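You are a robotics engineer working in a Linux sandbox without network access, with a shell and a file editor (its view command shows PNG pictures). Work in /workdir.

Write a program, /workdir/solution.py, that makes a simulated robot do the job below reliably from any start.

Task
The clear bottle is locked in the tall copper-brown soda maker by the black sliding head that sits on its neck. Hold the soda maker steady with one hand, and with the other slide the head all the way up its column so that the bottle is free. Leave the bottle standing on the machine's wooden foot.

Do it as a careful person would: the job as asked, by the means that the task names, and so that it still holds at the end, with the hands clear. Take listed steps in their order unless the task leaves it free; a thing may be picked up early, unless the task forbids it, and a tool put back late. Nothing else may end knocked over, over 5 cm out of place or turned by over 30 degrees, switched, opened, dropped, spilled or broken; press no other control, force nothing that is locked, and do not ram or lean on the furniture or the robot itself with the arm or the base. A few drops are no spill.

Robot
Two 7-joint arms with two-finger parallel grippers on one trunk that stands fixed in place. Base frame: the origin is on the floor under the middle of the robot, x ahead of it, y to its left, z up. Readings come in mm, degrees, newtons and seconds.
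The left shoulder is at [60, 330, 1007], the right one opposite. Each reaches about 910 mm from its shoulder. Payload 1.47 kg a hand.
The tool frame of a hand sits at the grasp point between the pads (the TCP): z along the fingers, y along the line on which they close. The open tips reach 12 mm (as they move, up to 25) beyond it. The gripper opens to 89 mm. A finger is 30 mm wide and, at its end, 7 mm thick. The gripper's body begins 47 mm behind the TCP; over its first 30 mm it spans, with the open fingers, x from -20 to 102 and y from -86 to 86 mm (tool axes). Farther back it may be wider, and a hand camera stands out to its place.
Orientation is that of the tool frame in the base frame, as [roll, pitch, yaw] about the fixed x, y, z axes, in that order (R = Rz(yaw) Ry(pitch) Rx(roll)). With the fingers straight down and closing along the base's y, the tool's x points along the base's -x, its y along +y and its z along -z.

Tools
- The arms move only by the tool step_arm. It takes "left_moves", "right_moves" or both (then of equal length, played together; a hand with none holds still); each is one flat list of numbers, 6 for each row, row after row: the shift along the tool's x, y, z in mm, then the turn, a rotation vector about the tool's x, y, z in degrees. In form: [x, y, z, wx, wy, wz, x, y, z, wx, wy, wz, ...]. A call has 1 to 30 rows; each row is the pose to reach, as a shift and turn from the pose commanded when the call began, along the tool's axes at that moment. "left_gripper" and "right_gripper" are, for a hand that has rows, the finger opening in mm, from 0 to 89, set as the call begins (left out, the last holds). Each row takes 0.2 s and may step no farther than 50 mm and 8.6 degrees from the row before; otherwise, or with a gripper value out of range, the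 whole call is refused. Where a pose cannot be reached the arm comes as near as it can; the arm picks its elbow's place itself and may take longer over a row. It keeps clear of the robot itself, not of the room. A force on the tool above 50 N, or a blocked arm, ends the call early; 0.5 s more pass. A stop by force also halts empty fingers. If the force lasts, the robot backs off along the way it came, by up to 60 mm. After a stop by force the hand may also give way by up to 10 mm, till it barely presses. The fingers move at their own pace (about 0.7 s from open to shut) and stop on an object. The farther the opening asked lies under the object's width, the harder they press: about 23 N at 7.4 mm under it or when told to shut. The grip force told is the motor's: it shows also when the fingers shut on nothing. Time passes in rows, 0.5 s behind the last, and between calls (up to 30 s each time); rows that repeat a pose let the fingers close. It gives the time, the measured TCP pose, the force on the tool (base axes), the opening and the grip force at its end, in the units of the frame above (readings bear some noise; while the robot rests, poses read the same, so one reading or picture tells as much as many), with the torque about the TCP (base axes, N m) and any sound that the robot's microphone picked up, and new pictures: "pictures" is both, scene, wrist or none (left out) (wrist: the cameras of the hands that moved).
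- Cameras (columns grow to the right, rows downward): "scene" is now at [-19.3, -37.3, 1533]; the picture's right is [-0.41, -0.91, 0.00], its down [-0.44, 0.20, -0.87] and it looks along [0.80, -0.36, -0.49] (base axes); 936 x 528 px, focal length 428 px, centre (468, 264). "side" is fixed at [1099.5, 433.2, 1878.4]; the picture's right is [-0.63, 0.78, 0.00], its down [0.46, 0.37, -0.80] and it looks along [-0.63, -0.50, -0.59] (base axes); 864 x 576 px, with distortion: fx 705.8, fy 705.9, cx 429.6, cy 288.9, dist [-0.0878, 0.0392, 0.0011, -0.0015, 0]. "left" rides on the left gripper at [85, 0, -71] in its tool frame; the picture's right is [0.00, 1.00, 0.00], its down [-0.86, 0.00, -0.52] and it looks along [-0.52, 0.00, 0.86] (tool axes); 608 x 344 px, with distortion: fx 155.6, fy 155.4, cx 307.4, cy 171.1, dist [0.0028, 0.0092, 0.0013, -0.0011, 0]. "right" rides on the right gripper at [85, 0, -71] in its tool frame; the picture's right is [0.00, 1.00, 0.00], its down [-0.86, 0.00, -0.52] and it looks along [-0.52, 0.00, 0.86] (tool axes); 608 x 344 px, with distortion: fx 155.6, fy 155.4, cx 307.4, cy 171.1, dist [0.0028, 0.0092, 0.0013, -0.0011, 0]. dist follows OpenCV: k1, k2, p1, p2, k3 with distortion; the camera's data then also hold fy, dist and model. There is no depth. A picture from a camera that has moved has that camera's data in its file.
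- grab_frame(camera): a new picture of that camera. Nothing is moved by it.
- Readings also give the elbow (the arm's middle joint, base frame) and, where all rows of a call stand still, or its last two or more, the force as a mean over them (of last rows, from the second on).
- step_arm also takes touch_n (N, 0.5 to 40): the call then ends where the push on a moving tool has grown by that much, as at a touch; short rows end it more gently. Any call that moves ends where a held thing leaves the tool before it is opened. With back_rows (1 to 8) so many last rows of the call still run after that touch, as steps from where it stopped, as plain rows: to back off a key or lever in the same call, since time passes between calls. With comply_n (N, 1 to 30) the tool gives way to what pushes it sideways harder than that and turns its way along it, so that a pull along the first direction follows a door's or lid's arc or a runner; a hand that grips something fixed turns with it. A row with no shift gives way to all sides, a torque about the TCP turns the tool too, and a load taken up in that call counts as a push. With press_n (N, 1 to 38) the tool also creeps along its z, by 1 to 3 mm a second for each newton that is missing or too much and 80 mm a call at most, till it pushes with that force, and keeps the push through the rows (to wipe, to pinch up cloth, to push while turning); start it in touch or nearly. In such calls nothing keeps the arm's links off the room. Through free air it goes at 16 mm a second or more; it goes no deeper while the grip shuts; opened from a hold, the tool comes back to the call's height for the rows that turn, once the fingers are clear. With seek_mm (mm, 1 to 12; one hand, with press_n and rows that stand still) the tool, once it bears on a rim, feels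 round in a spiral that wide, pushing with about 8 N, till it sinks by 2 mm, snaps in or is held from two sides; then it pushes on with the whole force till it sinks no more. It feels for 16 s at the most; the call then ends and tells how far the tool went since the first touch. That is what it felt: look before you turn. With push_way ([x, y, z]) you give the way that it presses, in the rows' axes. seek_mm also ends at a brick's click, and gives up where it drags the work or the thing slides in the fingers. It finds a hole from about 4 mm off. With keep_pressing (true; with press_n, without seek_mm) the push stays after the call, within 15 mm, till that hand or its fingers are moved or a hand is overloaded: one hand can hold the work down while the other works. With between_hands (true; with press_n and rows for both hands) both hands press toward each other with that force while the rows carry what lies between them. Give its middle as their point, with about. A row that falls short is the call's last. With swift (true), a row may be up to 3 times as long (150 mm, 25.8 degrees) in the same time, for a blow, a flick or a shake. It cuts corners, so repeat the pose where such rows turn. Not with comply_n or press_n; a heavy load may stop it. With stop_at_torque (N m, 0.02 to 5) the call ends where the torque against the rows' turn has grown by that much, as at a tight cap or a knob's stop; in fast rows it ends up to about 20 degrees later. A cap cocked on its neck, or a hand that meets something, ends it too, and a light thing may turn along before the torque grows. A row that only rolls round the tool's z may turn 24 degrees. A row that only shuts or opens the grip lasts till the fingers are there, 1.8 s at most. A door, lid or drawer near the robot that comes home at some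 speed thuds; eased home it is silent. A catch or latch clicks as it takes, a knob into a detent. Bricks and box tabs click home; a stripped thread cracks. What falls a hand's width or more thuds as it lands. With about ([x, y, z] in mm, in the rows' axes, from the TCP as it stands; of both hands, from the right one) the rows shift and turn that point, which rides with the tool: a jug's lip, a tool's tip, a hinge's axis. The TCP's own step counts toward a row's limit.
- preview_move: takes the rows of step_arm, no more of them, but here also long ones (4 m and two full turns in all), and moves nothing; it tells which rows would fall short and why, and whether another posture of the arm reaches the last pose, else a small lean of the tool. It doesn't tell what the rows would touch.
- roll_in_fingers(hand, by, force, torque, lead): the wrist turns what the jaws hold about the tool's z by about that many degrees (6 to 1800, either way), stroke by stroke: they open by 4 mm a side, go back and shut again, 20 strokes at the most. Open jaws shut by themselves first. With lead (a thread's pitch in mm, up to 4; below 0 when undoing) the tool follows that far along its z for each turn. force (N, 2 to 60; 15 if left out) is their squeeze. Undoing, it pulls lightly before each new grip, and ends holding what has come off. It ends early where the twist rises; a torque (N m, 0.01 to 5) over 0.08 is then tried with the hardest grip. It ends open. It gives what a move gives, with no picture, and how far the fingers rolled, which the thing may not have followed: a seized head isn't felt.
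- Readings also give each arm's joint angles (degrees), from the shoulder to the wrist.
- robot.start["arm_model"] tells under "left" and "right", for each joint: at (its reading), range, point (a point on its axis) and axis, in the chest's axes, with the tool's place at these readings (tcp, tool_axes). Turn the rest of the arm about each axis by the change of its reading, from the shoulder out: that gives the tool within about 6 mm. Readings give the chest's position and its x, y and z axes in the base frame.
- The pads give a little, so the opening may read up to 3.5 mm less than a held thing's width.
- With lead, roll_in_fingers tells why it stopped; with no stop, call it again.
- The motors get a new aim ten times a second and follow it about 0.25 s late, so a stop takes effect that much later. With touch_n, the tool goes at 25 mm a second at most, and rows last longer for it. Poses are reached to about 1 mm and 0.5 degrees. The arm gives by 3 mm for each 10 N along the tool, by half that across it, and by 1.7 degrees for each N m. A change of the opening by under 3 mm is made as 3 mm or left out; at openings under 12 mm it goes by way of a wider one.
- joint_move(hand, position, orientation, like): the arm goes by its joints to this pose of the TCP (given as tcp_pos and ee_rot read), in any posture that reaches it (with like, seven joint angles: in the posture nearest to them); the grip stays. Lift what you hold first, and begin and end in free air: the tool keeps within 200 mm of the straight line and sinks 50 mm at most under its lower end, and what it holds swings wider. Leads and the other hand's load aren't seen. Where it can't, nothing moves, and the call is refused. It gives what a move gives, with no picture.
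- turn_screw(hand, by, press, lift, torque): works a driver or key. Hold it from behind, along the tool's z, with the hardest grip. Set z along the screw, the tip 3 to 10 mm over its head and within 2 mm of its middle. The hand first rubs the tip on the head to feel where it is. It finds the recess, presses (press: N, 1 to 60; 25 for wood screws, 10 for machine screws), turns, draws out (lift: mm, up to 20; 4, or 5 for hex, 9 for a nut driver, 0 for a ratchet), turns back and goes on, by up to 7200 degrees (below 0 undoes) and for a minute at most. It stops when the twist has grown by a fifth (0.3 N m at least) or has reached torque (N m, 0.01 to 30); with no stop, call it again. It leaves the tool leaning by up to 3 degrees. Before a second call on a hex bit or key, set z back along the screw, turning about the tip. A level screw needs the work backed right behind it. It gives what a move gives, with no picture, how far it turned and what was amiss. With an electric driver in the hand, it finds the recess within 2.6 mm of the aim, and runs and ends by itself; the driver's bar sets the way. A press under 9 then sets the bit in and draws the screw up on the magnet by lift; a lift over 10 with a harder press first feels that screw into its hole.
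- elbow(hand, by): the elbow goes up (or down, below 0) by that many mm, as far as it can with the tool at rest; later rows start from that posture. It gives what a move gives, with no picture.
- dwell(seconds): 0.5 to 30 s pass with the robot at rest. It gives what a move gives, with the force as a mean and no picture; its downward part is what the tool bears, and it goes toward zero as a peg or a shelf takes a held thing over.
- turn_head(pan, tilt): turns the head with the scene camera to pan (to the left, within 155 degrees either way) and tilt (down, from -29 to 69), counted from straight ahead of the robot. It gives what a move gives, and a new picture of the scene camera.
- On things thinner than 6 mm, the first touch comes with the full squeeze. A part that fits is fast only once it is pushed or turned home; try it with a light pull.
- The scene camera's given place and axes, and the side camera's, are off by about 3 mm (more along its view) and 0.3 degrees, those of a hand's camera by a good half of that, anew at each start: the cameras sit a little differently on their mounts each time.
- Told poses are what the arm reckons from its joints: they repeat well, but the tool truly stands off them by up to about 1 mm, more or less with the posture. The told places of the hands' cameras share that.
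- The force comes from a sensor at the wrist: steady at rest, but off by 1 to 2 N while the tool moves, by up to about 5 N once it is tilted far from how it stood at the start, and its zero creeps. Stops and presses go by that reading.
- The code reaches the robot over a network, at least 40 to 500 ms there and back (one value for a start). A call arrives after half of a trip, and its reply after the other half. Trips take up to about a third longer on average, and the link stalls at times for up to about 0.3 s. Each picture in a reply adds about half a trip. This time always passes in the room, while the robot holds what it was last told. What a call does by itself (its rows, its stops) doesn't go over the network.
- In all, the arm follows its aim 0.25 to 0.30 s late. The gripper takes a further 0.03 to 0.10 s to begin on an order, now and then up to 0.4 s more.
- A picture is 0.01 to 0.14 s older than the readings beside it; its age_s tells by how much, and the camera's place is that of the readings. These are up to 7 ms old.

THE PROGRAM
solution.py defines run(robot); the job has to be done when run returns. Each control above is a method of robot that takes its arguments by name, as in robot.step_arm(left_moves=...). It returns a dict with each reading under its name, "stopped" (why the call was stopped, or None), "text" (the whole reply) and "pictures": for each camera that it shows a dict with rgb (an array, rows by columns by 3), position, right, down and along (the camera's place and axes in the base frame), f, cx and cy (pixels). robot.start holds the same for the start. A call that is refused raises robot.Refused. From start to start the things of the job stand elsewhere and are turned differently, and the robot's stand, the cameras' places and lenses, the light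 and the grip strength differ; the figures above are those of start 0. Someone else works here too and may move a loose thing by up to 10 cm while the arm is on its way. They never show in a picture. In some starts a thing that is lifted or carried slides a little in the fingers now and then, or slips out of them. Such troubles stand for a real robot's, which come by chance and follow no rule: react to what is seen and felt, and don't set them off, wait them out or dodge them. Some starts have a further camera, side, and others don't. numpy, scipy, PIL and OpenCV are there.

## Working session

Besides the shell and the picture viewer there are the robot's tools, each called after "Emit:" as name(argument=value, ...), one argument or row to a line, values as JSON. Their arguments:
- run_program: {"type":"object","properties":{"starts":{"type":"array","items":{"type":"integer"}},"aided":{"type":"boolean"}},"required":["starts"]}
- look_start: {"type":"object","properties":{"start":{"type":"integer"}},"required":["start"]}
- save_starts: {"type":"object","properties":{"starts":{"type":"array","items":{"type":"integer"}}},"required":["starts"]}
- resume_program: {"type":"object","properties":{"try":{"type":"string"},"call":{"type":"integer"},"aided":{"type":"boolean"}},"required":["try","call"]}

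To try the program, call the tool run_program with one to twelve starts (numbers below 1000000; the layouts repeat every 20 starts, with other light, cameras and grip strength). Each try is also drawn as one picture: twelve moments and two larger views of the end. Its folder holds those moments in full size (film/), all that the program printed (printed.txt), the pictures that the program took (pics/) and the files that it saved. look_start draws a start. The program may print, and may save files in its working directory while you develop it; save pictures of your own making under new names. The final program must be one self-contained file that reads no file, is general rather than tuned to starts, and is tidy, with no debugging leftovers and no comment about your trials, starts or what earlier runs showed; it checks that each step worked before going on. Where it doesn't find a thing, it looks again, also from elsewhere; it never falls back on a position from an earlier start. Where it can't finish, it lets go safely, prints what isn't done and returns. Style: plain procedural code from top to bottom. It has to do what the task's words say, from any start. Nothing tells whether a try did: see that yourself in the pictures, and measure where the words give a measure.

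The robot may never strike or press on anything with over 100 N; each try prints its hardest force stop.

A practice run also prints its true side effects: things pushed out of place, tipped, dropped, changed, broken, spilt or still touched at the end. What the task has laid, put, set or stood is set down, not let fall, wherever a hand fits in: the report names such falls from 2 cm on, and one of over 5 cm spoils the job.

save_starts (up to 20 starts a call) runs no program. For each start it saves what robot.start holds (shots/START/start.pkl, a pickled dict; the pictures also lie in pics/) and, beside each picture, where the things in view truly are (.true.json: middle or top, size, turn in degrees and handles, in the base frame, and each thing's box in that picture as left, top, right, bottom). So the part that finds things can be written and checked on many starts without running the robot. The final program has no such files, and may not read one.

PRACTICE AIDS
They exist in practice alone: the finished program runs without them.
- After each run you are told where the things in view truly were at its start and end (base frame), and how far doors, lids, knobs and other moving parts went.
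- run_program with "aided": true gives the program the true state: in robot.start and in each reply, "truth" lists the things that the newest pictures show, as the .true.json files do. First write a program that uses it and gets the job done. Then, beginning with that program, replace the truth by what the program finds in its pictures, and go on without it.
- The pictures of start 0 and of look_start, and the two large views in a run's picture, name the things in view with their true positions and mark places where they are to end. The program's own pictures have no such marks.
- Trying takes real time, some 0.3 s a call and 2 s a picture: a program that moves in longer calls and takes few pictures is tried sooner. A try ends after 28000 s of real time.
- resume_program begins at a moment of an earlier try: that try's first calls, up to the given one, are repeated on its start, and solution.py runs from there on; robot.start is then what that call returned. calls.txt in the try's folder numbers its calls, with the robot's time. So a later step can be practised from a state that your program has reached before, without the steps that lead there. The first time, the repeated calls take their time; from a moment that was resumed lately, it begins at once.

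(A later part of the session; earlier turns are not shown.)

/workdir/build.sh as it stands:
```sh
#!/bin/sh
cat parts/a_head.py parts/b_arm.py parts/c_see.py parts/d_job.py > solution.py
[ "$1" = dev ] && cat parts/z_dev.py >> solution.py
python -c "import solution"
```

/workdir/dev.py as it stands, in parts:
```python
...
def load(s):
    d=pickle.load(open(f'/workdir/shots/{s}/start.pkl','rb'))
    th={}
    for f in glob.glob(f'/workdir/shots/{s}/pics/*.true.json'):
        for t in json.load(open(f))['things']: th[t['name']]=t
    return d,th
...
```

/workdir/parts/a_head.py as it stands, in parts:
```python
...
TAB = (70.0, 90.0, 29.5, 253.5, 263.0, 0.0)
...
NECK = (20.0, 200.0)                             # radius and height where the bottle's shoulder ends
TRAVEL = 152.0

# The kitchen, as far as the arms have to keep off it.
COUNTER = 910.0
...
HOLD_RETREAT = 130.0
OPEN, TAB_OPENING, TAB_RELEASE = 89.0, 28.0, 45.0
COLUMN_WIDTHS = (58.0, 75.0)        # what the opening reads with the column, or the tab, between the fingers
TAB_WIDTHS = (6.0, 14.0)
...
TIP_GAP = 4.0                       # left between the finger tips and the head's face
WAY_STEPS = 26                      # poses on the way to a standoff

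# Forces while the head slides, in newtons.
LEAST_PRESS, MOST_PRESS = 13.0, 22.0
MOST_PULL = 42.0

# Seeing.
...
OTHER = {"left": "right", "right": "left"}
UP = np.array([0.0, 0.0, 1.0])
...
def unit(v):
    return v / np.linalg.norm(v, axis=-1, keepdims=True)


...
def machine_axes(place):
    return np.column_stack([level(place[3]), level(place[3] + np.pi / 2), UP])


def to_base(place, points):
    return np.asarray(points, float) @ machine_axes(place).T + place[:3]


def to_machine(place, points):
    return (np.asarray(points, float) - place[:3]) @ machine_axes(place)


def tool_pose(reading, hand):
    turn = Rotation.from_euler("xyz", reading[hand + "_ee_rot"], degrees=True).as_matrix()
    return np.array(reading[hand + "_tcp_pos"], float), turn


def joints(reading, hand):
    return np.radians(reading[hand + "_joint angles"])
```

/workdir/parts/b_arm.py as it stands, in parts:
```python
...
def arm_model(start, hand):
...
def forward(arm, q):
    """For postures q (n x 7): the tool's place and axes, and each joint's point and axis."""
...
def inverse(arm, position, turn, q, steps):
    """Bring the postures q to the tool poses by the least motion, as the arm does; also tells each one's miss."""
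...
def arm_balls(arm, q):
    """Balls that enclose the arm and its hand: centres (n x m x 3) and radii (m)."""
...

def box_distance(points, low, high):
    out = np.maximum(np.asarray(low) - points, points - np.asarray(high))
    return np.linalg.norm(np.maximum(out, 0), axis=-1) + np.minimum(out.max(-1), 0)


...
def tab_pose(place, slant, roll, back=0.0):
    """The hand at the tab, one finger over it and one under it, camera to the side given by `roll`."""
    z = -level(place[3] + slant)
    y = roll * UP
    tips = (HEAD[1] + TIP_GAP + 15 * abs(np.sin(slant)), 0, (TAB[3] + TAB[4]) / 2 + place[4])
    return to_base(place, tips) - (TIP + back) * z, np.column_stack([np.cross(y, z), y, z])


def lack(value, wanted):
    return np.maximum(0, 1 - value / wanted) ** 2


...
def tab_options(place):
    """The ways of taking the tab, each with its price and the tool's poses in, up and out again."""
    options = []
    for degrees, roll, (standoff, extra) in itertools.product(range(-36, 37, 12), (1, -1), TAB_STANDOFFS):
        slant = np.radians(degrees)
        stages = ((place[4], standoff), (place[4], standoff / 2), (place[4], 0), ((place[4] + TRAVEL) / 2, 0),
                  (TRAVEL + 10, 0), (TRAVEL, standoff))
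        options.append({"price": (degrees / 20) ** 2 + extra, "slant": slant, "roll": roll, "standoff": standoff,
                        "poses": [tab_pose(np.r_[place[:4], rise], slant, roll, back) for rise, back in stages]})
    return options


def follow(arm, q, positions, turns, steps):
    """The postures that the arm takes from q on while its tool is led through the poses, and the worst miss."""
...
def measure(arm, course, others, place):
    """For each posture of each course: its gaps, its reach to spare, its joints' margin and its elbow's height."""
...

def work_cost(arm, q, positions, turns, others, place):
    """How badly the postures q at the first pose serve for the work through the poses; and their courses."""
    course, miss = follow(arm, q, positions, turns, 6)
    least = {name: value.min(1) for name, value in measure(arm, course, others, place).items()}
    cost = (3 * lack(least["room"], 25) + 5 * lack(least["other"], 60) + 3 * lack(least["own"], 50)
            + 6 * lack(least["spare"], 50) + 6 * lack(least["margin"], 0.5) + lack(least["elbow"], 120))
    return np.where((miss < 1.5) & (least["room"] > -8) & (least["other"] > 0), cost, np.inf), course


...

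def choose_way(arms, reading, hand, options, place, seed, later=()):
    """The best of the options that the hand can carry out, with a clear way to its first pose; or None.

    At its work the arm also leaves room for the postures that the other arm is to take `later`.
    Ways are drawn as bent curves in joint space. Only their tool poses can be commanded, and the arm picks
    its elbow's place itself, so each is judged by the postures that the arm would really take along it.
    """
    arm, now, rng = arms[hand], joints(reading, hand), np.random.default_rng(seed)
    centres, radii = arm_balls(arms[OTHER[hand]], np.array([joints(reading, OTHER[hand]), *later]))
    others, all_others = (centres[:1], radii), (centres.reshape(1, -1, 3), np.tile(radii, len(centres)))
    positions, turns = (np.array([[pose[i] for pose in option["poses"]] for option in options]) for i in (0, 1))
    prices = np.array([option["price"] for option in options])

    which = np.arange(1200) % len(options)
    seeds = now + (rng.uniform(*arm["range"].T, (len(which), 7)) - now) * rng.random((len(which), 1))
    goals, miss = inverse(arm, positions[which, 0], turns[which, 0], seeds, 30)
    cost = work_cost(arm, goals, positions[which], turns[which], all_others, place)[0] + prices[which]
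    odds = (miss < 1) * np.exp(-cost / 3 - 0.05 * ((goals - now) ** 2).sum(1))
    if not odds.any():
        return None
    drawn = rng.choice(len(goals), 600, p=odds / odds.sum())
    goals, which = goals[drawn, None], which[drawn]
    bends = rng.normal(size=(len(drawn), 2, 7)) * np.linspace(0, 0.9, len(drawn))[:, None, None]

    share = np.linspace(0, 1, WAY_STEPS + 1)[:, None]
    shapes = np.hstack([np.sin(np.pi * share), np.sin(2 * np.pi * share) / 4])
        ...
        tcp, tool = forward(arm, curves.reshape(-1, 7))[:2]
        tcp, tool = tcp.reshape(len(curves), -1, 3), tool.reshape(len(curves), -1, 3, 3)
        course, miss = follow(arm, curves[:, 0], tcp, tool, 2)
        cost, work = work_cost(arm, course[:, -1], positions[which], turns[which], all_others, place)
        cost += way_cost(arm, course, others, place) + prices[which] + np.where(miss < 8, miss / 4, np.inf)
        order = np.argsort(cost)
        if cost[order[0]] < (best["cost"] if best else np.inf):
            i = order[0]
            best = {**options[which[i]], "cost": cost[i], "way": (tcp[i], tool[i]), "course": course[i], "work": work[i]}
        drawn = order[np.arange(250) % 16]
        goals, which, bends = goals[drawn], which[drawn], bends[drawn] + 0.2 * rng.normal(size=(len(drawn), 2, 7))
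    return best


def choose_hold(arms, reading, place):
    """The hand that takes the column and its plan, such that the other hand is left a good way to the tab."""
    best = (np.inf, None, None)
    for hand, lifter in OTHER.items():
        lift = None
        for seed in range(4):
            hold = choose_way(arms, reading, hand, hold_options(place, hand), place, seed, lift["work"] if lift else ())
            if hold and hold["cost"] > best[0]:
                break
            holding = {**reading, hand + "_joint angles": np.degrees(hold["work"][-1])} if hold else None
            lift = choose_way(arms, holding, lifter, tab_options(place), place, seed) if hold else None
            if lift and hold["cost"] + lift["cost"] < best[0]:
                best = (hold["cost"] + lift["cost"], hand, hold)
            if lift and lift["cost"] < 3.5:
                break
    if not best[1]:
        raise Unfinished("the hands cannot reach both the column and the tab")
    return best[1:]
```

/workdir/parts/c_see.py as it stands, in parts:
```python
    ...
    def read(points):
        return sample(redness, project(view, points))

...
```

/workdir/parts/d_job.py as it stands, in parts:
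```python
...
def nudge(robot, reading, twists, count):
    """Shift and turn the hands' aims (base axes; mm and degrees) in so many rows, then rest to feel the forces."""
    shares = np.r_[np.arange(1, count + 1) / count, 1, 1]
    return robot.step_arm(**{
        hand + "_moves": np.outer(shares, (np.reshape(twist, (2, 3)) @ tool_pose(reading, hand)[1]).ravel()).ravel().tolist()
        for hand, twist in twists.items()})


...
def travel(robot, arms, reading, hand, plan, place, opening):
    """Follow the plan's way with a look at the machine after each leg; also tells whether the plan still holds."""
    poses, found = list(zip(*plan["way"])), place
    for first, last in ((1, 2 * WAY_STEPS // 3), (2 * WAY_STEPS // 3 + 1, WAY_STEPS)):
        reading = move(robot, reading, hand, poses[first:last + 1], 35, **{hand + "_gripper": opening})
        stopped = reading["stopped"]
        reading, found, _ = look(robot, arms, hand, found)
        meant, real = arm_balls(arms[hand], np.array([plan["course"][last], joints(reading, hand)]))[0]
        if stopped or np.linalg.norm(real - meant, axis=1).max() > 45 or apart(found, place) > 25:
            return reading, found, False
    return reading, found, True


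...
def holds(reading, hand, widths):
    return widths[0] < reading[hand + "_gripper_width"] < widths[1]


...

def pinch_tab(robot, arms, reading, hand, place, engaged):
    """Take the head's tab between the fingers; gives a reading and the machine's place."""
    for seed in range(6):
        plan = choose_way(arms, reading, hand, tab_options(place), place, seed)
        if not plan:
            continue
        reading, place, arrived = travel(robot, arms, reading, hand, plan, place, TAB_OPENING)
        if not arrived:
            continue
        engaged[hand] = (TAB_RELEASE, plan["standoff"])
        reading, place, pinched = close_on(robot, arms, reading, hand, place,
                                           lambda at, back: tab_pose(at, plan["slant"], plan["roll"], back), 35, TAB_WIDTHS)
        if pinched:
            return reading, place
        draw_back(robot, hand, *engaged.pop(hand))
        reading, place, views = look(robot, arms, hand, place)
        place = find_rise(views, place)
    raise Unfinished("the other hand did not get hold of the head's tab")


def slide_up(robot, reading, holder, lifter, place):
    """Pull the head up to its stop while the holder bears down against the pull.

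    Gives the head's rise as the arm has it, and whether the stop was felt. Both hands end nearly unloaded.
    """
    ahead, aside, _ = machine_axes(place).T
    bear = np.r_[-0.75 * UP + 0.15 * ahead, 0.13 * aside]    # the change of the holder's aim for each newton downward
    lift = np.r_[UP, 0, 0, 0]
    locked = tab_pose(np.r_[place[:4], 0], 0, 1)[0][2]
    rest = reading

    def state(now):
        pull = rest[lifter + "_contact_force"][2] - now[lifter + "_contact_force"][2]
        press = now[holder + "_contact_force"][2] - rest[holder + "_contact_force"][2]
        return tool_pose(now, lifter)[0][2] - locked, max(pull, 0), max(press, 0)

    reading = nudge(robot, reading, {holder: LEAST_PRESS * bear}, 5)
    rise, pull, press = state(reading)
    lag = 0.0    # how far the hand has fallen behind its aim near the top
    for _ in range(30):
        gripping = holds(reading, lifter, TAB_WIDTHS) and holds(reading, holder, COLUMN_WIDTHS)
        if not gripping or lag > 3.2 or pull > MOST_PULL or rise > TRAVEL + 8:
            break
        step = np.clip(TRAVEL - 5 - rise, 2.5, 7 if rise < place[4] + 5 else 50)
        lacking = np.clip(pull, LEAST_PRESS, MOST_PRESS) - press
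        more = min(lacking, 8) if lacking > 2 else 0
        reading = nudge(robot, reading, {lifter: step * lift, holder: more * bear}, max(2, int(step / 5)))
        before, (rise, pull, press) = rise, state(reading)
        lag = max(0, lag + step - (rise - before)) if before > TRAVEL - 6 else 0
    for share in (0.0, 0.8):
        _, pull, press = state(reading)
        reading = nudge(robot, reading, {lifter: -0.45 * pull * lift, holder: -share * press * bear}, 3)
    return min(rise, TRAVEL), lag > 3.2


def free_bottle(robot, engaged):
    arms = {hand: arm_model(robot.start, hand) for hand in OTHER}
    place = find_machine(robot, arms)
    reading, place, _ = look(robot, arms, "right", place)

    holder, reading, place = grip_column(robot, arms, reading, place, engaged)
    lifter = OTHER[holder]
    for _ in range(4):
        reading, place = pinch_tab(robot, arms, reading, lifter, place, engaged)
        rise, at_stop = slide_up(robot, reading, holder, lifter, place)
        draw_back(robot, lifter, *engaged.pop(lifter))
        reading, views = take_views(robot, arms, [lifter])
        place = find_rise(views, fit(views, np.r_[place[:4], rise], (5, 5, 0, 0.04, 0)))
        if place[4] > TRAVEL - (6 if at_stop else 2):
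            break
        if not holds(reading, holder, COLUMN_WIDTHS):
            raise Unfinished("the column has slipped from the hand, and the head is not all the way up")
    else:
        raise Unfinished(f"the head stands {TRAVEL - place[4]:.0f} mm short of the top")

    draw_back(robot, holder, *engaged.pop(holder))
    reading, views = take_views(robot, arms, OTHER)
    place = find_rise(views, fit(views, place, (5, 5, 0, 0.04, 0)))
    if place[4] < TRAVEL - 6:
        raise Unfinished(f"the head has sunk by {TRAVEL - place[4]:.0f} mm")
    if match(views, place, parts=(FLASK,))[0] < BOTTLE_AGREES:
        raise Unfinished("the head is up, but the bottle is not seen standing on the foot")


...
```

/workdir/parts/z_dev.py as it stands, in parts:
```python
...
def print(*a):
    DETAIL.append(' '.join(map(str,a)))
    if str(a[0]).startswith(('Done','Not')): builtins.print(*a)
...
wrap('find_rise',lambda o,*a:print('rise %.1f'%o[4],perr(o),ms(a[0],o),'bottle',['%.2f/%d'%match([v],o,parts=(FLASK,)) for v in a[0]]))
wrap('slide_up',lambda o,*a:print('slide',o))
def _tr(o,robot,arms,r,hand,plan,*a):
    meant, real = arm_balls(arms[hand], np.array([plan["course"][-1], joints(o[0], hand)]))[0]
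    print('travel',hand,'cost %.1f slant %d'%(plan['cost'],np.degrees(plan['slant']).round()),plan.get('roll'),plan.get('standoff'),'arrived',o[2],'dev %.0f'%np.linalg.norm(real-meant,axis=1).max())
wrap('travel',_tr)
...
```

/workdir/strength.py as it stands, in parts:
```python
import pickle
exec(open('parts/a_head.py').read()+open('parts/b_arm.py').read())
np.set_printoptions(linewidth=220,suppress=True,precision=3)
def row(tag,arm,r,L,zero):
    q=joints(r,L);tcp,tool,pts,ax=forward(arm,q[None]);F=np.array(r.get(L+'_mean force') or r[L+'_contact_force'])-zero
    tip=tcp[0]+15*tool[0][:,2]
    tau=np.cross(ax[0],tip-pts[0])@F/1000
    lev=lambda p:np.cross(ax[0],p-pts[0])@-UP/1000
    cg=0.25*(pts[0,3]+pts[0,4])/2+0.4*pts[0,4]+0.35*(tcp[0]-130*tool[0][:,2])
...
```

Emit:
resume_program(
  try="011_start0",
  call=33,
  aided=true,
)

```text
start 0: the program ran to its end; ended at 182 s after 55 calls; force stops 0; side effects: soda maker is still touched; soda maker head is still touched; picture: runs/015_start0/film.png
truly, at the start (base frame, mm): soda maker middle [748.0, -217.0, 1144.0], turned -118.0 degrees; soda maker head middle [718.0, -201.0, 1158.0], slid to 152.0 (shut 0.0, open 155.0); soda bottle middle [708.0, -196.0, 1028.0], turned -28.0 degrees; gas button middle [726.0, -205.0, 1189.0], slid to -0.0 (shut 0.0, open 6.0); sponge middle [620.0, 80.0, 926.0]
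truly, at the end (base frame, mm): soda maker middle [734.0, -221.0, 1149.0], turned -115.0 degrees; soda maker head middle [713.0, -211.0, 1317.0], slid to -0.0 (shut 0.0, open 155.0); soda bottle middle [691.0, -200.0, 1036.0], turned -25.0 degrees; gas button middle [722.0, -215.0, 1347.0], slid to -0.0 (shut 0.0, open 6.0); toaster cancel button middle [725.0, -430.0, 948.0], slid to -0.0 (shut 0.0, open 2.0); toaster middle [862.0, -460.0, 1005.0], turned -90.0 degrees; toaster browning dial middle [722.0, -490.0, 948.0], turned to 100.0 degrees (shut 0.0, open 250.0); dishwasher stop cock middle [1074.0, -260.0, 1090.0], turned to 0.0 degrees (shut 0.0, open 90.0); toaster cord middle [1083.0, -412.0, 940.0]; toaster plug middle [1138.0, -400.0, 1060.0], turned -90.0 degrees; sponge middle [620.0, 80.0, 926.0]; dishwasher program dial middle [523.0, -110.0, 777.0], turned to 0.0 degrees (shut 0.0, open 240.0); dishwasher start button middle [532.0, -390.0, 771.0], slid to -0.0 (shut 0.0, open 2.0); dishwasher power button middle [532.0, -50.0, 771.0], slid to -0.0 (shut 0.0, open 2.0)
truly, parts that move: soda maker head slides from 0 (shut) to 155 (open) mm: 152 at the start, -0 to 152 on the way, -0 at the end; gas button slides from 0 (shut) to 6 (open) mm: -0 at the start, -0 to -0 on the way, -0 at the end; toaster lever slides from 0 (shut) to 76 (open) mm: -0 at the start, -0 to -0 on the way, -0 at the end; toaster browning dial turns from 0 (shut) to 250 (open) degrees: 100 at the start, 100 to 100 on the way, 100 at the end; toaster cancel button slides from 0 (shut) to 2 (open) mm: -0 at the start, -0 to -0 on the way, -0 at the end; bottle warmer switch turns from -10 (shut) to 10 (open) degrees: -10 at the start, -10 to -10 on the way, -10 at the end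; dishwasher stop cock turns from 0 (shut) to 90 (open) degrees: 0 at the start, 0 to 0 on the way, 0 at the end; dishwasher start button slides from 0 (shut) to 2 (open) mm: -0 at the start, -0 to -0 on the way, -0 at the end
zero [ 0.  -0.3  0.3]
by 0 n 6 flat 2 pull 21.4 elbow [200.1, 217.0, 1244.0] L [ 658. -170. 1325.] F [ -1.8  -0.7 -21.1] mean [-2.0, -1.29, -20.87] q [ 41.  27.  -7.  71. -30.  -7. -56.] tau [ 1.3 16.1  1.  12.4 -1.4  4.1  0. ] H z 1092 Fz 20 -0.0 1 
by 60 n 8 flat 2 pull 21.0 elbow [200.9, 216.8, 1244.0] L [ 657.4 -170.2 1326.5] F [ -1.8  -1.7 -20.7] mean [-1.96, -1.74, -20.67] q [ 41.  27.  -7.  71. -31.  -7. -56.] tau [ 1.9 16.   1.4 12.2 -1.4  3.9  0. ] H z 1073 Fz 17 -0.0 2 
by -120 n 12 flat 0 pull 9.6 elbow [253.9, 264.1, 1222.0] L [ 656.3 -176.1 1332.3] F [ 2.5  1.2 -9.3] mean [4.17, -0.64, -28.99] q [  7.  37.  50.  61. -86.  14. -30.] tau [-2.   6.9 -3.6  4.2 -0.1  1.8  0. ] H z 1052 Fz -0 -0.0 4 stopped in row 4 (left hand): the arm was blocked; the comma
```

```bash
cd /workdir && cat >> strength.py <<'E'
arms,L,DATA=pickle.load(open('runs/015_start0/data.pkl','rb'))
for flat,zero,r in DATA: row('0 flat %d'%flat,arms[L],r,L,zero)
E
python strength.py | tail -3
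```

```text
0 flat 2 Fz -21.2 tau234 [16.532  1.266 12.767] lever tip [0.794 0.006 0.61 ] lever cg [0.527 0.011 0.347]
0 flat 2 Fz -21.0 tau234 [16.471  1.419 12.655] lever tip [0.794 0.005 0.61 ] lever cg [0.527 0.011 0.346]
0 flat 0 Fz -29.3 tau234 [20.987 -9.052 15.313] lever tip [ 0.67  -0.257  0.541] lever cg [ 0.466 -0.154  0.303]
```

```bash
cd /workdir && cat > r57.py <<'E'
import pickle,sys
exec(open('parts/a_head.py').read()+open('parts/b_arm.py').read())
np.set_printoptions(linewidth=220,suppress=True,precision=1)
start,LOG=pickle.load(open('runs/011_start57/log.pkl','rb'));L='left';arm=arm_model(start,L)
full = np.linalg.norm(np.diff(arm["point"][[1, 3, 4]], axis=0), axis=1).sum()
def sp(q): 
    pts=forward(arm,q[None])[2];return full-np.linalg.norm(pts[0,4]-pts[0,1])
r=LOG[19][2];p,R=tool_pose(r,L);q=joints(r,L)[None]
for i in (19,21,22,23,24,25,50,52,53,54,55,56,57,58,59,60,61,62,63,64,65,66,67,68,69,70,71):
    rr=LOG[i][2];print('real',i,(tool_pose(rr,L)[0]-p),np.degrees(joints(rr,L)),'spare %.0f'%sp(joints(rr,L)),[l[:150] for l in rr['text'].split('\n') if 'short' in l])
for dz in np.arange(0,170,5.):
    q,m=inverse(arm,(p+dz*UP)[None],R[None],q,3)
    if dz%20==0:print('model fine',dz,np.degrees(q[0]),m,'spare %.0f'%sp(q[0]))
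q=joints(r,L)[None]
for dz in (76,162):
    q,m=inverse(arm,(p+dz*UP)[None],R[None],q,6);print('model coarse',dz,np.degrees(q[0]),m,'spare %.0f'%sp(q[0]))
E
python r57.py; grep travel runs/011_start57/detail.txt
```

```text
real 19 [0. 0. 0.] [-101.6  -36.5  133.1   71.4 -145.9    7.1   82. ] spare 57 []
real 21 [-1.1 -0.1  7.7] [-101.7  -36.4  132.8   70.3 -145.5    5.9   81.6] spare 54 []
real 22 [-1.7 -0.2 60.2] [-102.6  -39.3  125.2   59.9 -135.3   -4.6   76.7] spare 33 []
real 23 [ -2.7  -0.9 111. ] [-109.7  -53.1   98.3   34.7 -114.9  -25.7   86.4] spare 3 []
real 24 [ -3.5   0.5 120.1] [-112.7  -58.4   77.5   30.5  -92.3  -33.1   85.8] spare 1 ['left hand out of reach, approached as far as the arm can: row 3 (row 3: the arm is stretched; short by 6.0 mm and 0.0 degrees)']
real 25 [ -3.3   0.8 120.3] [-112.8  -58.3   77.7   30.5  -92.   -33.2   85.4] spare 1 ['left hand out of reach, approached as far as the arm can: row 1 (row 1: the arm is stretched; short by 5.0 mm and 0.0 degrees)']
real 50 [ -7.2  13.8 147.8] [-113.3  -55.9   77.3   31.1  -89.2  -34.4   81.8] spare 2 []
real 52 [ -6.9  16.2 148. ] [-107.8  -55.4   79.    41.4  -85.   -32.6   71.2] spare 8 []
real 53 [ -6.6  16.5 148.6] [-110.   -55.4   78.7   37.5  -87.   -33.4   75.4] spare 5 []
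real 54 [-98.7  76.2 141.4] [-73.  -58.8  62.2  95.1 -59.1 -41.   30.2] spare 124 []
real 55 [-98.7  76.1 141.5] [-73.  -58.8  62.2  95.1 -59.1 -41.   30.2] spare 124 []
real 56 [ -5.5 376.3 423.3] [-79.4 -18.8  69.7  75.1 -53.6  -8.5  37.1] spare 66 []
real 57 [-132.5  124.5  417.8] [-62.9 -16.1  90.2  67.6 -50.9   9.6  25.6] spare 48 []
real 58 [-132.1  124.8  417.8] [-63.  -16.   90.3  67.6 -51.    9.5  25.5] spare 48 []
real 59 [-112.1   23.3  150.6] [-61.  -30.8  98.4  85.3 -60.6  25.7   0.9] spare 93 []
real 60 [-112.    23.3  150.4] [-61.  -30.6  98.5  85.3 -60.6  25.6   0.7] spare 93 []
real 61 [-37.3   0.4 152.3] [-86.7 -39.  114.   66.8 -45.7  25.1 -10.1] spare 47 []
real 62 [-37.5   0.3 152.3] [-86.7 -39.  113.9  66.8 -45.7  25.1 -10.1] spare 47 []
real 63 [ -5.3  -7.5 150.2] [-96.9 -43.4 119.6  57.1 -39.4  25.4 -15.2] spare 28 []
real 64 [ -5.3  -7.9 148.6] [-96.9 -43.7 119.7  56.8 -39.1  26.  -15. ] spare 28 []
real 65 [ -6.   -8.  148.7] [-96.8 -43.5 119.7  57.  -39.1  25.9 -15.1] spare 28 []
real 66 [ -6.2  -8.2 149. ] [-97.  -43.5 120.1  56.7 -38.8  26.2 -15.6] spare 28 []
real 67 [ -6.3  -8.5 151.6] [-97.5 -43.5 120.5  55.9 -38.3  26.6 -16.3] spare 27 []
real 68 [ -6.1  -8.9 152.1] [-97.8 -43.6 120.9  55.4 -37.9  27.  -16.9] spare 26 []
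real 69 [ -6.5  -8.7 151.8] [-97.2 -43.5 120.   56.4 -38.5  25.9 -15.9] spare 27 []
real 70 [ -6.7  -8.4 151.6] [-96.7 -43.5 119.2  57.1 -39.   25.3 -15.1] spare 28 []
real 71 [ -5.   -7.6 149. ] [-96.6 -43.9 118.9  57.1 -39.   25.6 -14.6] spare 28 []
model fine 0.0 [-101.6  -36.4  133.2   71.4 -146.1    7.2   82.1] [0.] spare 57
model fine 20.0 [-101.9  -36.9  131.3   68.  -143.4    3.7   80.4] [0.] spare 49
model fine 40.0 [-102.2  -38.   128.6   64.  -139.9   -0.3   78.8] [0.] spare 41
model fine 60.0 [-102.6  -39.9  124.5   59.3 -135.3   -4.9   77.5] [0.] spare 32
model fine 80.0 [-103.3  -43.2  118.    53.2 -129.3  -10.9   77.5] [0.] spare 22
model fine 100.0 [-106.   -49.   107.3   43.2 -121.5  -19.4   81.7] [0.] spare 10
model fine 120.0 [-112.3  -57.3   82.5   30.9  -97.7  -31.2   86.1] [2.9] spare 2
model fine 140.0 [-103.5  -56.5   82.9   47.8  -89.4  -29.1   69.1] [31.8] spare 15
model fine 160.0 [-101.8  -57.1   81.2   50.8  -90.3  -30.6   69. ] [66.3] spare 19
model coarse 76 [-103.1  -42.4  119.6   54.7 -130.3   -9.5   77. ] [0.] spare 25
model coarse 162 [-106.8  -58.3   79.5   42.3  -92.4  -34.3   77.1] [70.8] spare 9
travel right cost 10.0 slant 70 None 95.0 arrived True dev 8
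travel left cost 5.5 slant -36 -1 110.0 arrived True dev 3
travel left cost 2.5 slant -12 -1 110.0 arrived True dev 3
```

```bash
cd /workdir && cat plantest.py; cat dev.py | head -60
```

```text
import time,sys
from dev import load,truepose
exec(open('parts/a_head.py').read()+open('parts/b_arm.py').read())
np.set_printoptions(linewidth=200,suppress=True)
def info(arms,d,h,w,place):
    arm=arms[h];o=arm_balls(arms[OTHER[h]],joints(d,OTHER[h])[None])
    c,_=follow(arm,w['course'][-1:],*(np.array([[p[i] for p in w['poses']]]) for i in (0,1)),6)
    m={k:v.min() for k,v in measure(arm,c,o,place).items()};n={k:v.min() for k,v in measure(arm,w['course'][None],o,place).items()}
    return '%s c%.1f sl%d so%d room%d spare%d marg%d oth%d (way mach%d marg%d len%d)'%(h[0],w['cost'],np.degrees(w['slant']).round(),w.get('standoff',0),m['room'],m['spare'],np.degrees(m['margin']),m['other'],n['machine'],np.degrees(n['margin']),np.linalg.norm(np.diff(w['way'][0],axis=0),axis=1).sum())
for s in map(int,sys.argv[1:]) if sys.argv[1:] else range(20):
    d,th=load(s%60);p=truepose(th);place=np.array([p[0],p[1],910,p[2],0])
    if s>=60:
        g=np.random.default_rng(s);place[:3]+=level(g.uniform(0,6.3))*100
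    arms={h:arm_model(d,h) for h in OTHER}
    t=time.time()
    try: h,hold=choose_hold(arms,d,place)
    except Unfinished as e: print(s,place[:2].round(),round(np.degrees(p[2])),e,flush=True);continue
    t1=time.time()-t
    r={**d,h+'_joint angles':np.degrees(hold['work'][-1])}
    L=choose_way(arms,r,OTHER[h],tab_options(place),place,0)
    print(s,place[:2].round(),round(np.degrees(p[2])),info(arms,d,h,hold,place),'|',L and info(arms,r,OTHER[h],L,place),'%.1f %.1f'%(t1,time.time()-t-t1),flush=True)
import json,pickle,glob
import numpy as np, cv2
def load(s):
    d=pickle.load(open(f'/workdir/shots/{s}/start.pkl','rb'))
    th={}
    for f in glob.glob(f'/workdir/shots/{s}/pics/*.true.json'):
        for t in json.load(open(f))['things']: th[t['name']]=t
    return d,th
def truepose(th):
    m=th['soda maker'];M=np.array(m['centre'][:2]);h=np.array(th['soda maker head']['handles'][0][:2])
    a=np.radians(m['yaw']-90)
    u=np.array([np.cos(a),np.sin(a)])
    b=np.array(th['soda bottle']['centre'][:2])
    M=(M+(h-80*u)+(b-45*u))/3
    return M[0],M[1],a%(2*np.pi)
def proj(c,P):
    P=np.asarray(P,float)-c['position']
    z=P@c['along'];x=P@c['right']/z;y=P@c['down']/z
    if 'dist' in c:
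        k1,k2,p1,p2,k3=c['dist'];r=x*x+y*y;g=1+k1*r+k2*r*r+k3*r**3
        x,y=x*g+2*p1*x*y+p2*(r+2*x*x),y*g+p1*(r+2*y*y)+2*p2*x*y
    return np.stack([c['cx']+c['f']*x,c['cy']+c.get('fy',c['f'])*y],-1)
def ray(c,px):
    K=np.array([[c['f'],0,c['cx']],[0,c.get('fy',c['f']),c['cy']],[0,0,1]])
    x,y=cv2.undistortPoints(np.array([[px]],float),K,np.array(c.get('dist',np.zeros(5)),float))[0,0]
    d=x*c['right']+y*c['down']+c['along'];return d/np.linalg.norm(d)
def onz(c,px,z):
    d=ray(c,px);return c['position']+d*(z-c['position'][2])/d[2]
def tri(obs):
    A=np.zeros((3,3));b=np.zeros(3)
    for c,px in obs:
        d=ray(c,px);N=np.eye(3)-np.outer(d,d);A+=N;b+=N@c['position']
    return np.linalg.solve(A,b)
def W(pose,P):
    x,y,a=pose;P=np.asarray(P,float)
    return np.stack([x+P[...,0]*np.cos(a)-P[...,1]*np.sin(a),y+P[...,0]*np.sin(a)+P[...,1]*np.cos(a),P[...,2]+910],-1)
def box(u0,u1,v,z0,z1):
    L=[]
    for z in (z0,z1): L.append([(u0,-v,z),(u1,-v,z),(u1,v,z),(u0,v,z),(u0,-v,z)])
    for a in (u0,u1):
        for b in (-v,v): L.append([(a,b,z0),(a,b,z1)])
    return L
def circ(u,r,z):
    t=np.linspace(0,2*np.pi,40);return [np.stack([u+r*np.cos(t),r*np.sin(t),z+0*t],-1)]
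```

```bash
cd /workdir && cp -r parts parts_v1 && python - <<'E'
import re
p='parts/a_head.py';s=open(p).read()
s=s.replace('''# Forces while the head slides, in newtons.
LEAST_PRESS, MOST_PRESS = 13.0, 22.0
MOST_PULL = 42.0
''','''# Forces, in newtons.
LEAST_PRESS, MOST_PRESS = 13.0, 21.0
WANTED_PULL, MOST_PULL = 31.0, 42.0
FOREARM_WEIGHT = 55.0               # with the wrist and the hand
JOINT_TORQUES = np.array([49.0, 30.6, 32.0])    # N m, of the second, third and fourth joint
''').replace("89.0, 28.0, 45.0","89.0, 28.0, 60.0")
open(p,'w').write(s)
p='parts/b_arm.py';s=open(p).read()
s=s.replace('''def box_distance(''','''def strength(arm, q):
    """How hard the arm can pull upward in the postures q, beyond bearing its own weight."""
    tcp, tool, point, axis = forward(arm, q)
    middle = 0.125 * point[:, 3] + 0.525 * point[:, 4] + 0.35 * (tcp - 130 * tool[..., 2])
    own, load = (np.cross(axis[:, 1:4], at[:, None] - point[:, 1:4])[..., 2] / 1000
                 for at in (middle, tcp + 15 * tool[..., 2]))
    return ((JOINT_TORQUES - FOREARM_WEIGHT * own * np.sign(load)) / (np.abs(load) + 0.001)).min(1)


def box_distance(''',1)
s=s.replace('''        stages = ((place[4], standoff), (place[4], standoff / 2), (place[4], 0), ((place[4] + TRAVEL) / 2, 0),
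                  (TRAVEL + 10, 0), (TRAVEL, standoff))
''','''        stages = [(place[4], standoff), (place[4], standoff / 2),
                  *((rise, 0) for rise in np.linspace(place[4], TRAVEL + 10, 4)), (TRAVEL, standoff)]
''')
s=s.replace('''def work_cost(arm, q, positions, turns, others, place):
    """How badly the postures q at the first pose serve for the work through the poses; and their courses."""
    course, miss = follow(arm, q, positions, turns, 6)
    least = {name: value.min(1) for name, value in measure(arm, course, others, place).items()}
    cost = (3 * lack(least["room"], 25) + 5 * lack(least["other"], 60) + 3 * lack(least["own"], 50)
            + 6 * lack(least["spare"], 50) + 6 * lack(least["margin"], 0.5) + lack(least["elbow"], 120))
''','''def work_cost(arm, q, positions, turns, others, place, pull):
    """How badly the postures q at the first pose serve for the work through the poses; and their courses."""
    course, miss = follow(arm, q, positions, turns, 5)
    least = {name: value.min(1) for name, value in measure(arm, course, others, place).items()}
    cost = (3 * lack(least["room"], 25) + 5 * lack(least["other"], 60) + 3 * lack(least["own"], 50)
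            + 6 * lack(least["spare"], 50) + 6 * lack(least["margin"], 0.5) + lack(least["elbow"], 120))
    if pull:
        cost += 70 * lack(strength(arm, course[:, 2:-1].reshape(-1, 7)).reshape(len(q), -1).min(1), pull)
''')
s=s.replace("def choose_way(arms, reading, hand, options, place, seed, later=()):","def choose_way(arms, reading, hand, options, place, seed, pull=0.0, later=()):")
s=s.replace("all_others, place)[0] + prices","all_others, place, pull)[0] + prices").replace("turns[which], all_others, place)\n","turns[which], all_others, place, pull)\n")
s=s.replace('''place, seed, lift["work"] if lift else ())''','''place, seed,
                              later=lift["work"] if lift else ())''')
s=s.replace("tab_options(place), place, seed) if hold","tab_options(place), place, seed, WANTED_PULL) if hold")
open(p,'w').write(s)
s=open('plantest.py').read()
s=s.replace("tab_options(place),place,0)","tab_options(place),place,0,WANTED_PULL)").replace("return '%s c%.1f","return ('STR%d q6 %d '%(strength(arm,c[0,2:-1]).min(),np.degrees(np.abs(c[0,:,5]).min())) if 'roll' in w else '')+'%s c%.1f")
open('plantest.py','w').write(s)
E
export OMP_NUM_THREADS=1 OPENBLAS_NUM_THREADS=1; (python plantest.py $(seq 0 9) > p1.txt &  python plantest.py $(seq 10 19) > p2.txt; wait); cat p1.txt p2.txt
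```

```text
0 [ 748. -217.] 152 r c4.0 sl90 so140 room7 spare53 marg72 oth558 (way mach81 marg18 len479) | STR27 q6 5 l c3.4 sl0 so110 room34 spare56 marg56 oth74 (way mach97 marg32 len1457) 6.7 3.0
1 [ 739. -113.] 171 r c3.0 sl75 so140 room7 spare59 marg28 oth553 (way mach66 marg23 len448) | STR31 q6 41 l c2.9 sl-12 so110 room59 spare34 marg34 oth58 (way mach98 marg34 len1007) 6.7 2.8
2 [617. -37.] 157 r c2.0 sl90 so140 room7 spare164 marg48 oth423 (way mach81 marg23 len492) | STR29 q6 42 l c1.8 sl0 so110 room64 spare199 marg27 oth74 (way mach92 marg19 len1531) 10.1 2.8
3 [782. -13.] 165 r c5.0 sl70 so140 room7 spare34 marg55 oth356 (way mach59 marg23 len509) | STR32 q6 33 l c3.2 sl-24 so110 room20 spare62 marg34 oth54 (way mach93 marg34 len493) 6.2 2.6
4 [664. -79.] 102 r c1.2 sl90 so140 room21 spare253 marg32 oth387 (way mach81 marg23 len1118) | STR31 q6 37 l c0.8 sl0 so110 room49 spare83 marg37 oth74 (way mach97 marg41 len376) 6.1 2.7
5 [630. -68.] 251 l c1.2 sl-112 so140 room25 spare218 marg28 oth326 (way mach76 marg34 len617) | STR30 q6 43 r c1.0 sl0 so110 room63 spare143 marg59 oth79 (way mach97 marg23 len760) 6.3 2.7
6 [728. -76.] 151 r c2.0 sl90 so140 room7 spare88 marg32 oth522 (way mach81 marg23 len436) | STR30 q6 23 l c1.9 sl-12 so110 room54 spare88 marg35 oth76 (way mach98 marg37 len790) 6.4 2.8
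7 [ 609. -162.] 197 l c3.3 sl-100 so140 room7 spare61 marg68 oth260 (way mach76 marg26 len1157) | STR30 q6 46 r c3.8 sl12 so110 room65 spare235 marg16 oth78 (way mach98 marg16 len1205) 16.3 2.8
8 [618. -23.] 183 l c2.2 sl-90 so140 room7 spare85 marg26 oth381 (way mach81 marg41 len676) | STR35 q6 58 r c2.5 sl0 so110 room66 spare128 marg18 oth74 (way mach98 marg18 len810) 10.2 2.7
9 [ 739. -193.] 181 r c6.5 sl70 so140 room7 spare36 marg29 oth538 (way mach59 marg18 len1033) | STR25 q6 20 l c4.8 sl-12 so110 room21 spare33 marg62 oth51 (way mach98 marg32 len1378) 22.4 2.8
10 [753. -84.] 141 r c2.1 sl90 so140 room7 spare92 marg30 oth534 (way mach81 marg23 len426) | STR33 q6 2 l c1.7 sl-12 so110 room23 spare104 marg26 oth76 (way mach98 marg30 len786) 6.8 2.9
11 [ 683. -132.] 196 l c2.9 sl-82 so140 room7 spare53 marg56 oth209 (way mach74 marg27 len794) | STR31 q6 25 r c2.9 sl12 so110 room63 spare212 marg20 oth68 (way mach98 marg18 len1038) 7.6 2.6
12 [ 668. -134.] 224 l c3.3 sl-82 so140 room7 spare105 marg55 oth227 (way mach74 marg32 len808) | STR30 q6 15 r c1.9 sl12 so110 room63 spare181 marg44 oth68 (way mach98 marg18 len729) 6.3 2.9
13 [724. -63.] 142 r c2.0 sl100 so140 room7 spare91 marg31 oth515 (way mach78 marg23 len456) | STR35 q6 6 l c1.6 sl-12 so110 room23 spare134 marg33 oth78 (way mach98 marg36 len589) 6.4 2.7
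14 [674. -44.] 157 r c2.1 sl90 so140 room7 spare111 marg34 oth467 (way mach81 marg23 len515) | STR33 q6 39 l c1.5 sl0 so110 room63 spare162 marg27 oth74 (way mach96 marg27 len1143) 26.1 2.7
15 [ 771. -122.] 129 r c2.1 sl100 so140 room7 spare92 marg35 oth571 (way mach78 marg23 len542) | STR30 q6 61 l c2.8 sl-12 so110 room9 spare51 marg45 oth78 (way mach98 marg41 len643) 6.7 2.5
16 [ 707. -119.] 133 r c2.0 sl100 so140 room7 spare134 marg47 oth535 (way mach78 marg23 len407) | STR28 q6 12 l c1.9 sl0 so110 room24 spare134 marg26 oth75 (way mach94 marg31 len996) 6.5 2.9
17 [ 711. -240.] 187 r c10.2 sl70 so95 room0 spare19 marg30 oth453 (way mach18 marg29 len745) | STR30 q6 57 l c5.2 sl-24 so110 room63 spare24 marg36 oth54 (way mach84 marg15 len852) 22.6 2.4
18 [701. -92.] 141 r c2.0 sl100 so140 room7 spare116 marg41 oth521 (way mach78 marg23 len404) | STR32 q6 9 l c1.6 sl-12 so110 room23 spare141 marg29 oth78 (way mach98 marg41 len690) 6.1 2.6
19 [707. -89.] 166 r c2.2 sl90 so140 room7 spare54 marg28 oth522 (way mach81 marg22 len471) | STR30 q6 46 l c1.9 sl0 so110 room63 spare50 marg30 oth74 (way mach98 marg28 len853) 6.3 2.9
```

```bash
cd /workdir && python - <<'E'
import pickle,glob,numpy as np
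for run in sorted(glob.glob('runs/01[01]_*')):
    start,LOG=pickle.load(open(run+'/log.pkl','rb'))
    sh=[(i,h) for i,(n,k,r) in enumerate(LOG) for h in('left','right') if k.get(h+'_gripper')==0]
    i,h=sh[1];print(run,LOG[i-1][2][h+'_tcp_pos'][2],LOG[i][2][h+'_tcp_pos'][2],LOG[i][2][h+'_contact_force'],LOG[i-1][2][h+'_contact_force'],[LOG[i][2][g+'_finger_force'] for g in('left','right')])
E
grep -n "WANTED_PULL\|def strength" parts/*.py
```

```text
runs/010_start14 1169.4 1168.3 [3.5, 1.2, -2.7] [3.8, 1.8, -2.8] [27.5, 28.2]
runs/010_start17 1169.8 1169.2 [-1.5, 2.2, 0.3] [0.0, 0.0, 0.3] [28.3, 25.5]
runs/011_start0 1166.5 1167.6 [-0.8, 0.7, 1.9] [0.0, -0.3, 0.3] [23.1, 22.4]
runs/011_start11 1165.9 1167.9 [-0.1, 0.2, 2.4] [-0.4, 1.4, -0.6] [26.1, 27.6]
runs/011_start12 1167.0 1168.1 [-2.4, -3.9, -0.5] [-3.3, -2.2, -1.4] [27.7, 28.2]
runs/011_start57 1171.5 1169.7 [3.6, 1.4, -2.6] [2.8, 1.0, 0.3] [24.2, 21.8]
runs/011_start7 1164.0 1168.5 [-1.7, -0.2, 3.6] [-1.3, 0.0, -0.7] [26.4, 27.6]
runs/011_start9 1166.9 1168.2 [-0.3, -0.1, 2.7] [0.0, 0.1, 0.6] [27.9, 27.5]
parts/a_head.py:53:WANTED_PULL, MOST_PULL = 31.0, 42.0
parts/b_arm.py:56:def strength(arm, q):
parts/b_arm.py:241:            lift = choose_way(arms, holding, lifter, tab_options(place), place, seed, WANTED_PULL) if hold else None
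```

```bash
cd /workdir && python - <<'E'
p='parts/d_job.py';s=open(p).read()
a=s.index('def slide_up(');b=s.index('def free_bottle(')
s=s[:a]+'''def slide_up(robot, reading, holder, lifter):
    """Pull the head up while the holder bears down against the pull, then take the load off both hands.

    Gives the head's rise as the arm has it, whether the stop at the top was felt, and the last pull.
    """
    ahead = unit((tool_pose(reading, lifter)[0] - tool_pose(reading, holder)[0]) * (1, 1, 0))
    rest = reading
'''.split('    ahead =')[0].replace('lifter):','lifter, place):')+'''    ahead, aside, _ = machine_axes(place).T
    bear = np.r_[-0.75 * UP + 0.15 * ahead, 0.13 * aside]    # the holder's move for each newton downward
    lift = np.r_[UP, 0, 0, 0]
    rest = reading

    def change(now, name):
        return now[name][2] - rest[name][2]

    def state(now):
        return (now[lifter + "_tcp_pos"][2] - COUNTER - TAB_HEIGHT,
                max(0, -change(now, lifter + "_contact_force")), max(0, change(now, holder + "_contact_force")))

    reading = nudge(robot, reading, {holder: LEAST_PRESS * bear}, 5)
    first, pull, press = state(reading)
    rise, at_stop = first, False
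    lag = late_lag = 0.0    # how far the hand has fallen behind its aim: in all, and near the top
    while not at_stop and lag < MOST_LAG and late_lag < 8 and pull < MOST_PULL and rise < TRAVEL + 8:
        if reading["stopped"] or not holds(reading, lifter, TAB_WIDTHS) or not holds(reading, holder, COLUMN_WIDTHS):
            break
        step = np.clip(min(TRAVEL - 5 - rise, MOST_LAG - lag), 2.5, 7 if rise < first + 5 else 25)
        creeping = change(reading, holder + "_tcp_pos") < -15
        lacking = np.clip(pull, LEAST_PRESS, LEAST_PRESS if creeping else MOST_PRESS) - press
        more = min(lacking, 8) if lacking > 2 else 0
        reading = nudge(robot, reading, {lifter: step * lift, holder: more * bear}, max(2, int(step / 5)))
        before, (rise, pull, press) = rise, state(reading)
        lag += step - (rise - before)
        late_lag = max(0, late_lag + step - (rise - before)) if before > TRAVEL - 6 else 0
        at_stop = late_lag > 3.2 and rise > TRAVEL - 1

    last_pull = pull
    for _ in range(20):
        if pull < 6:
            break
        reading = nudge(robot, reading, {lifter: -0.45 * pull * lift}, 3)
        _, pull, press = state(reading)
    nudge(robot, reading, {holder: -0.8 * press * bear}, 3)
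    return min(rise, TRAVEL), at_stop, last_pull


'''+s[b:]
s=s.replace('''    for _ in range(4):
        reading, place = pinch_tab(robot, arms, reading, lifter, place, engaged)
        rise, at_stop = slide_up(robot, reading, holder, lifter, place)
''','''    pull = 0.0
    for _ in range(4):
        reading, place = pinch_tab(robot, arms, reading, lifter, place, max(WANTED_PULL, pull + 8), engaged)
        rise, at_stop, pull = slide_up(robot, reading, holder, lifter, place)
''')
s=s.replace("def pinch_tab(robot, arms, reading, hand, place, engaged):","def pinch_tab(robot, arms, reading, hand, place, pull, engaged):")
s=s.replace('''"""Take the head's tab between the fingers; gives a reading and the machine's place."""''','''"""Take the head's tab between the fingers, in a posture fit for this pull; gives a reading and the place."""''')
s=s.replace("tab_options(place), place, seed)\n","tab_options(place), place, seed, pull)\n")
s=s.replace('''            return reading, found, False
    return reading, found, True
''','''            return reading, found, False
    return reading, found, still_serves(arms, reading, hand, plan, place, found)
''')
open(p,'w').write(s)

p='parts/b_arm.py';s=open(p).read()
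s=s.replace('''def choose_hold(''','''def still_serves(arms, reading, hand, plan, place, found):
    """Whether the work planned for `place` can be done from the arm's real posture, with the machine where found."""
    positions, turns = (np.array([pose[i] for pose in plan["poses"]]) for i in (0, 1))
    positions, turns = to_base(found, to_machine(place, positions)), machine_axes(found) @ machine_axes(place).T @ turns
    q = inverse(arms[hand], positions[:1], turns[:1], joints(reading, hand)[None], 5)[0]
    others = arm_balls(arms[OTHER[hand]], joints(reading, OTHER[hand])[None])
    return work_cost(arms[hand], q, positions[None], turns[None], others, found, plan["pull"])[0][0] < plan["cost"] + 3


def choose_hold(''')
s=s.replace('''            best = {**options[which[i]], "cost": cost[i], "way": (tcp[i], tool[i]), "course": course[i], "work": work[i]}
''','''            best = {**options[which[i]], "pull": pull, "cost": cost[i], "way": (tcp[i], tool[i]),
                    "course": course[i], "work": work[i]}
''')
s=s.replace("(TAB[3] + TAB[4]) / 2 + place[4])","TAB_HEIGHT + place[4])")
open(p,'w').write(s)

p='parts/a_head.py';s=open(p).read()
s=s.replace("TRAVEL = 152.0\n","TAB_HEIGHT = (TAB[3] + TAB[4]) / 2\nTRAVEL = 152.0\n")
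s=s.replace("WAY_STEPS = 26 ","MOST_LAG = 26.0                     # how far the pulling hand may fall behind its aim\nWAY_STEPS = 26 ")
open(p,'w').write(s)

p='parts/z_dev.py';s=open(p).read()
s=s.replace("'dev %.0f'%np.linalg.norm(real-meant,axis=1).max())","'dev %.0f'%np.linalg.norm(real-meant,axis=1).max(),'str %.0f'%strength(arms[hand],plan['work'][2:-1]).min() if 'roll' in plan else '')")
s=s.replace("print('slide',o)","print('slide rise %.1f stop %s pull %.1f'%o)")
open(p,'w').write(s)
E
./build.sh dev && sed -n '/^def slide_up/,/^def free_bottle/p' solution.py | head -20
```

```text
def slide_up(robot, reading, holder, lifter, place):
    """Pull the head up while the holder bears down against the pull, then take the load off both hands.

    Gives the head's rise as the arm has it, whether the stop at the top was felt, and the last pull.
    """
    ahead, aside, _ = machine_axes(place).T
    bear = np.r_[-0.75 * UP + 0.15 * ahead, 0.13 * aside]    # the holder's move for each newton downward
    lift = np.r_[UP, 0, 0, 0]
    rest = reading

    def change(now, name):
        return now[name][2] - rest[name][2]

    def state(now):
        return (now[lifter + "_tcp_pos"][2] - COUNTER - TAB_HEIGHT,
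                max(0, -change(now, lifter + "_contact_force")), max(0, change(now, holder + "_contact_force")))

    reading = nudge(robot, reading, {holder: LEAST_PRESS * bear}, 5)
    first, pull, press = state(reading)
    rise, at_stop = first, False
```

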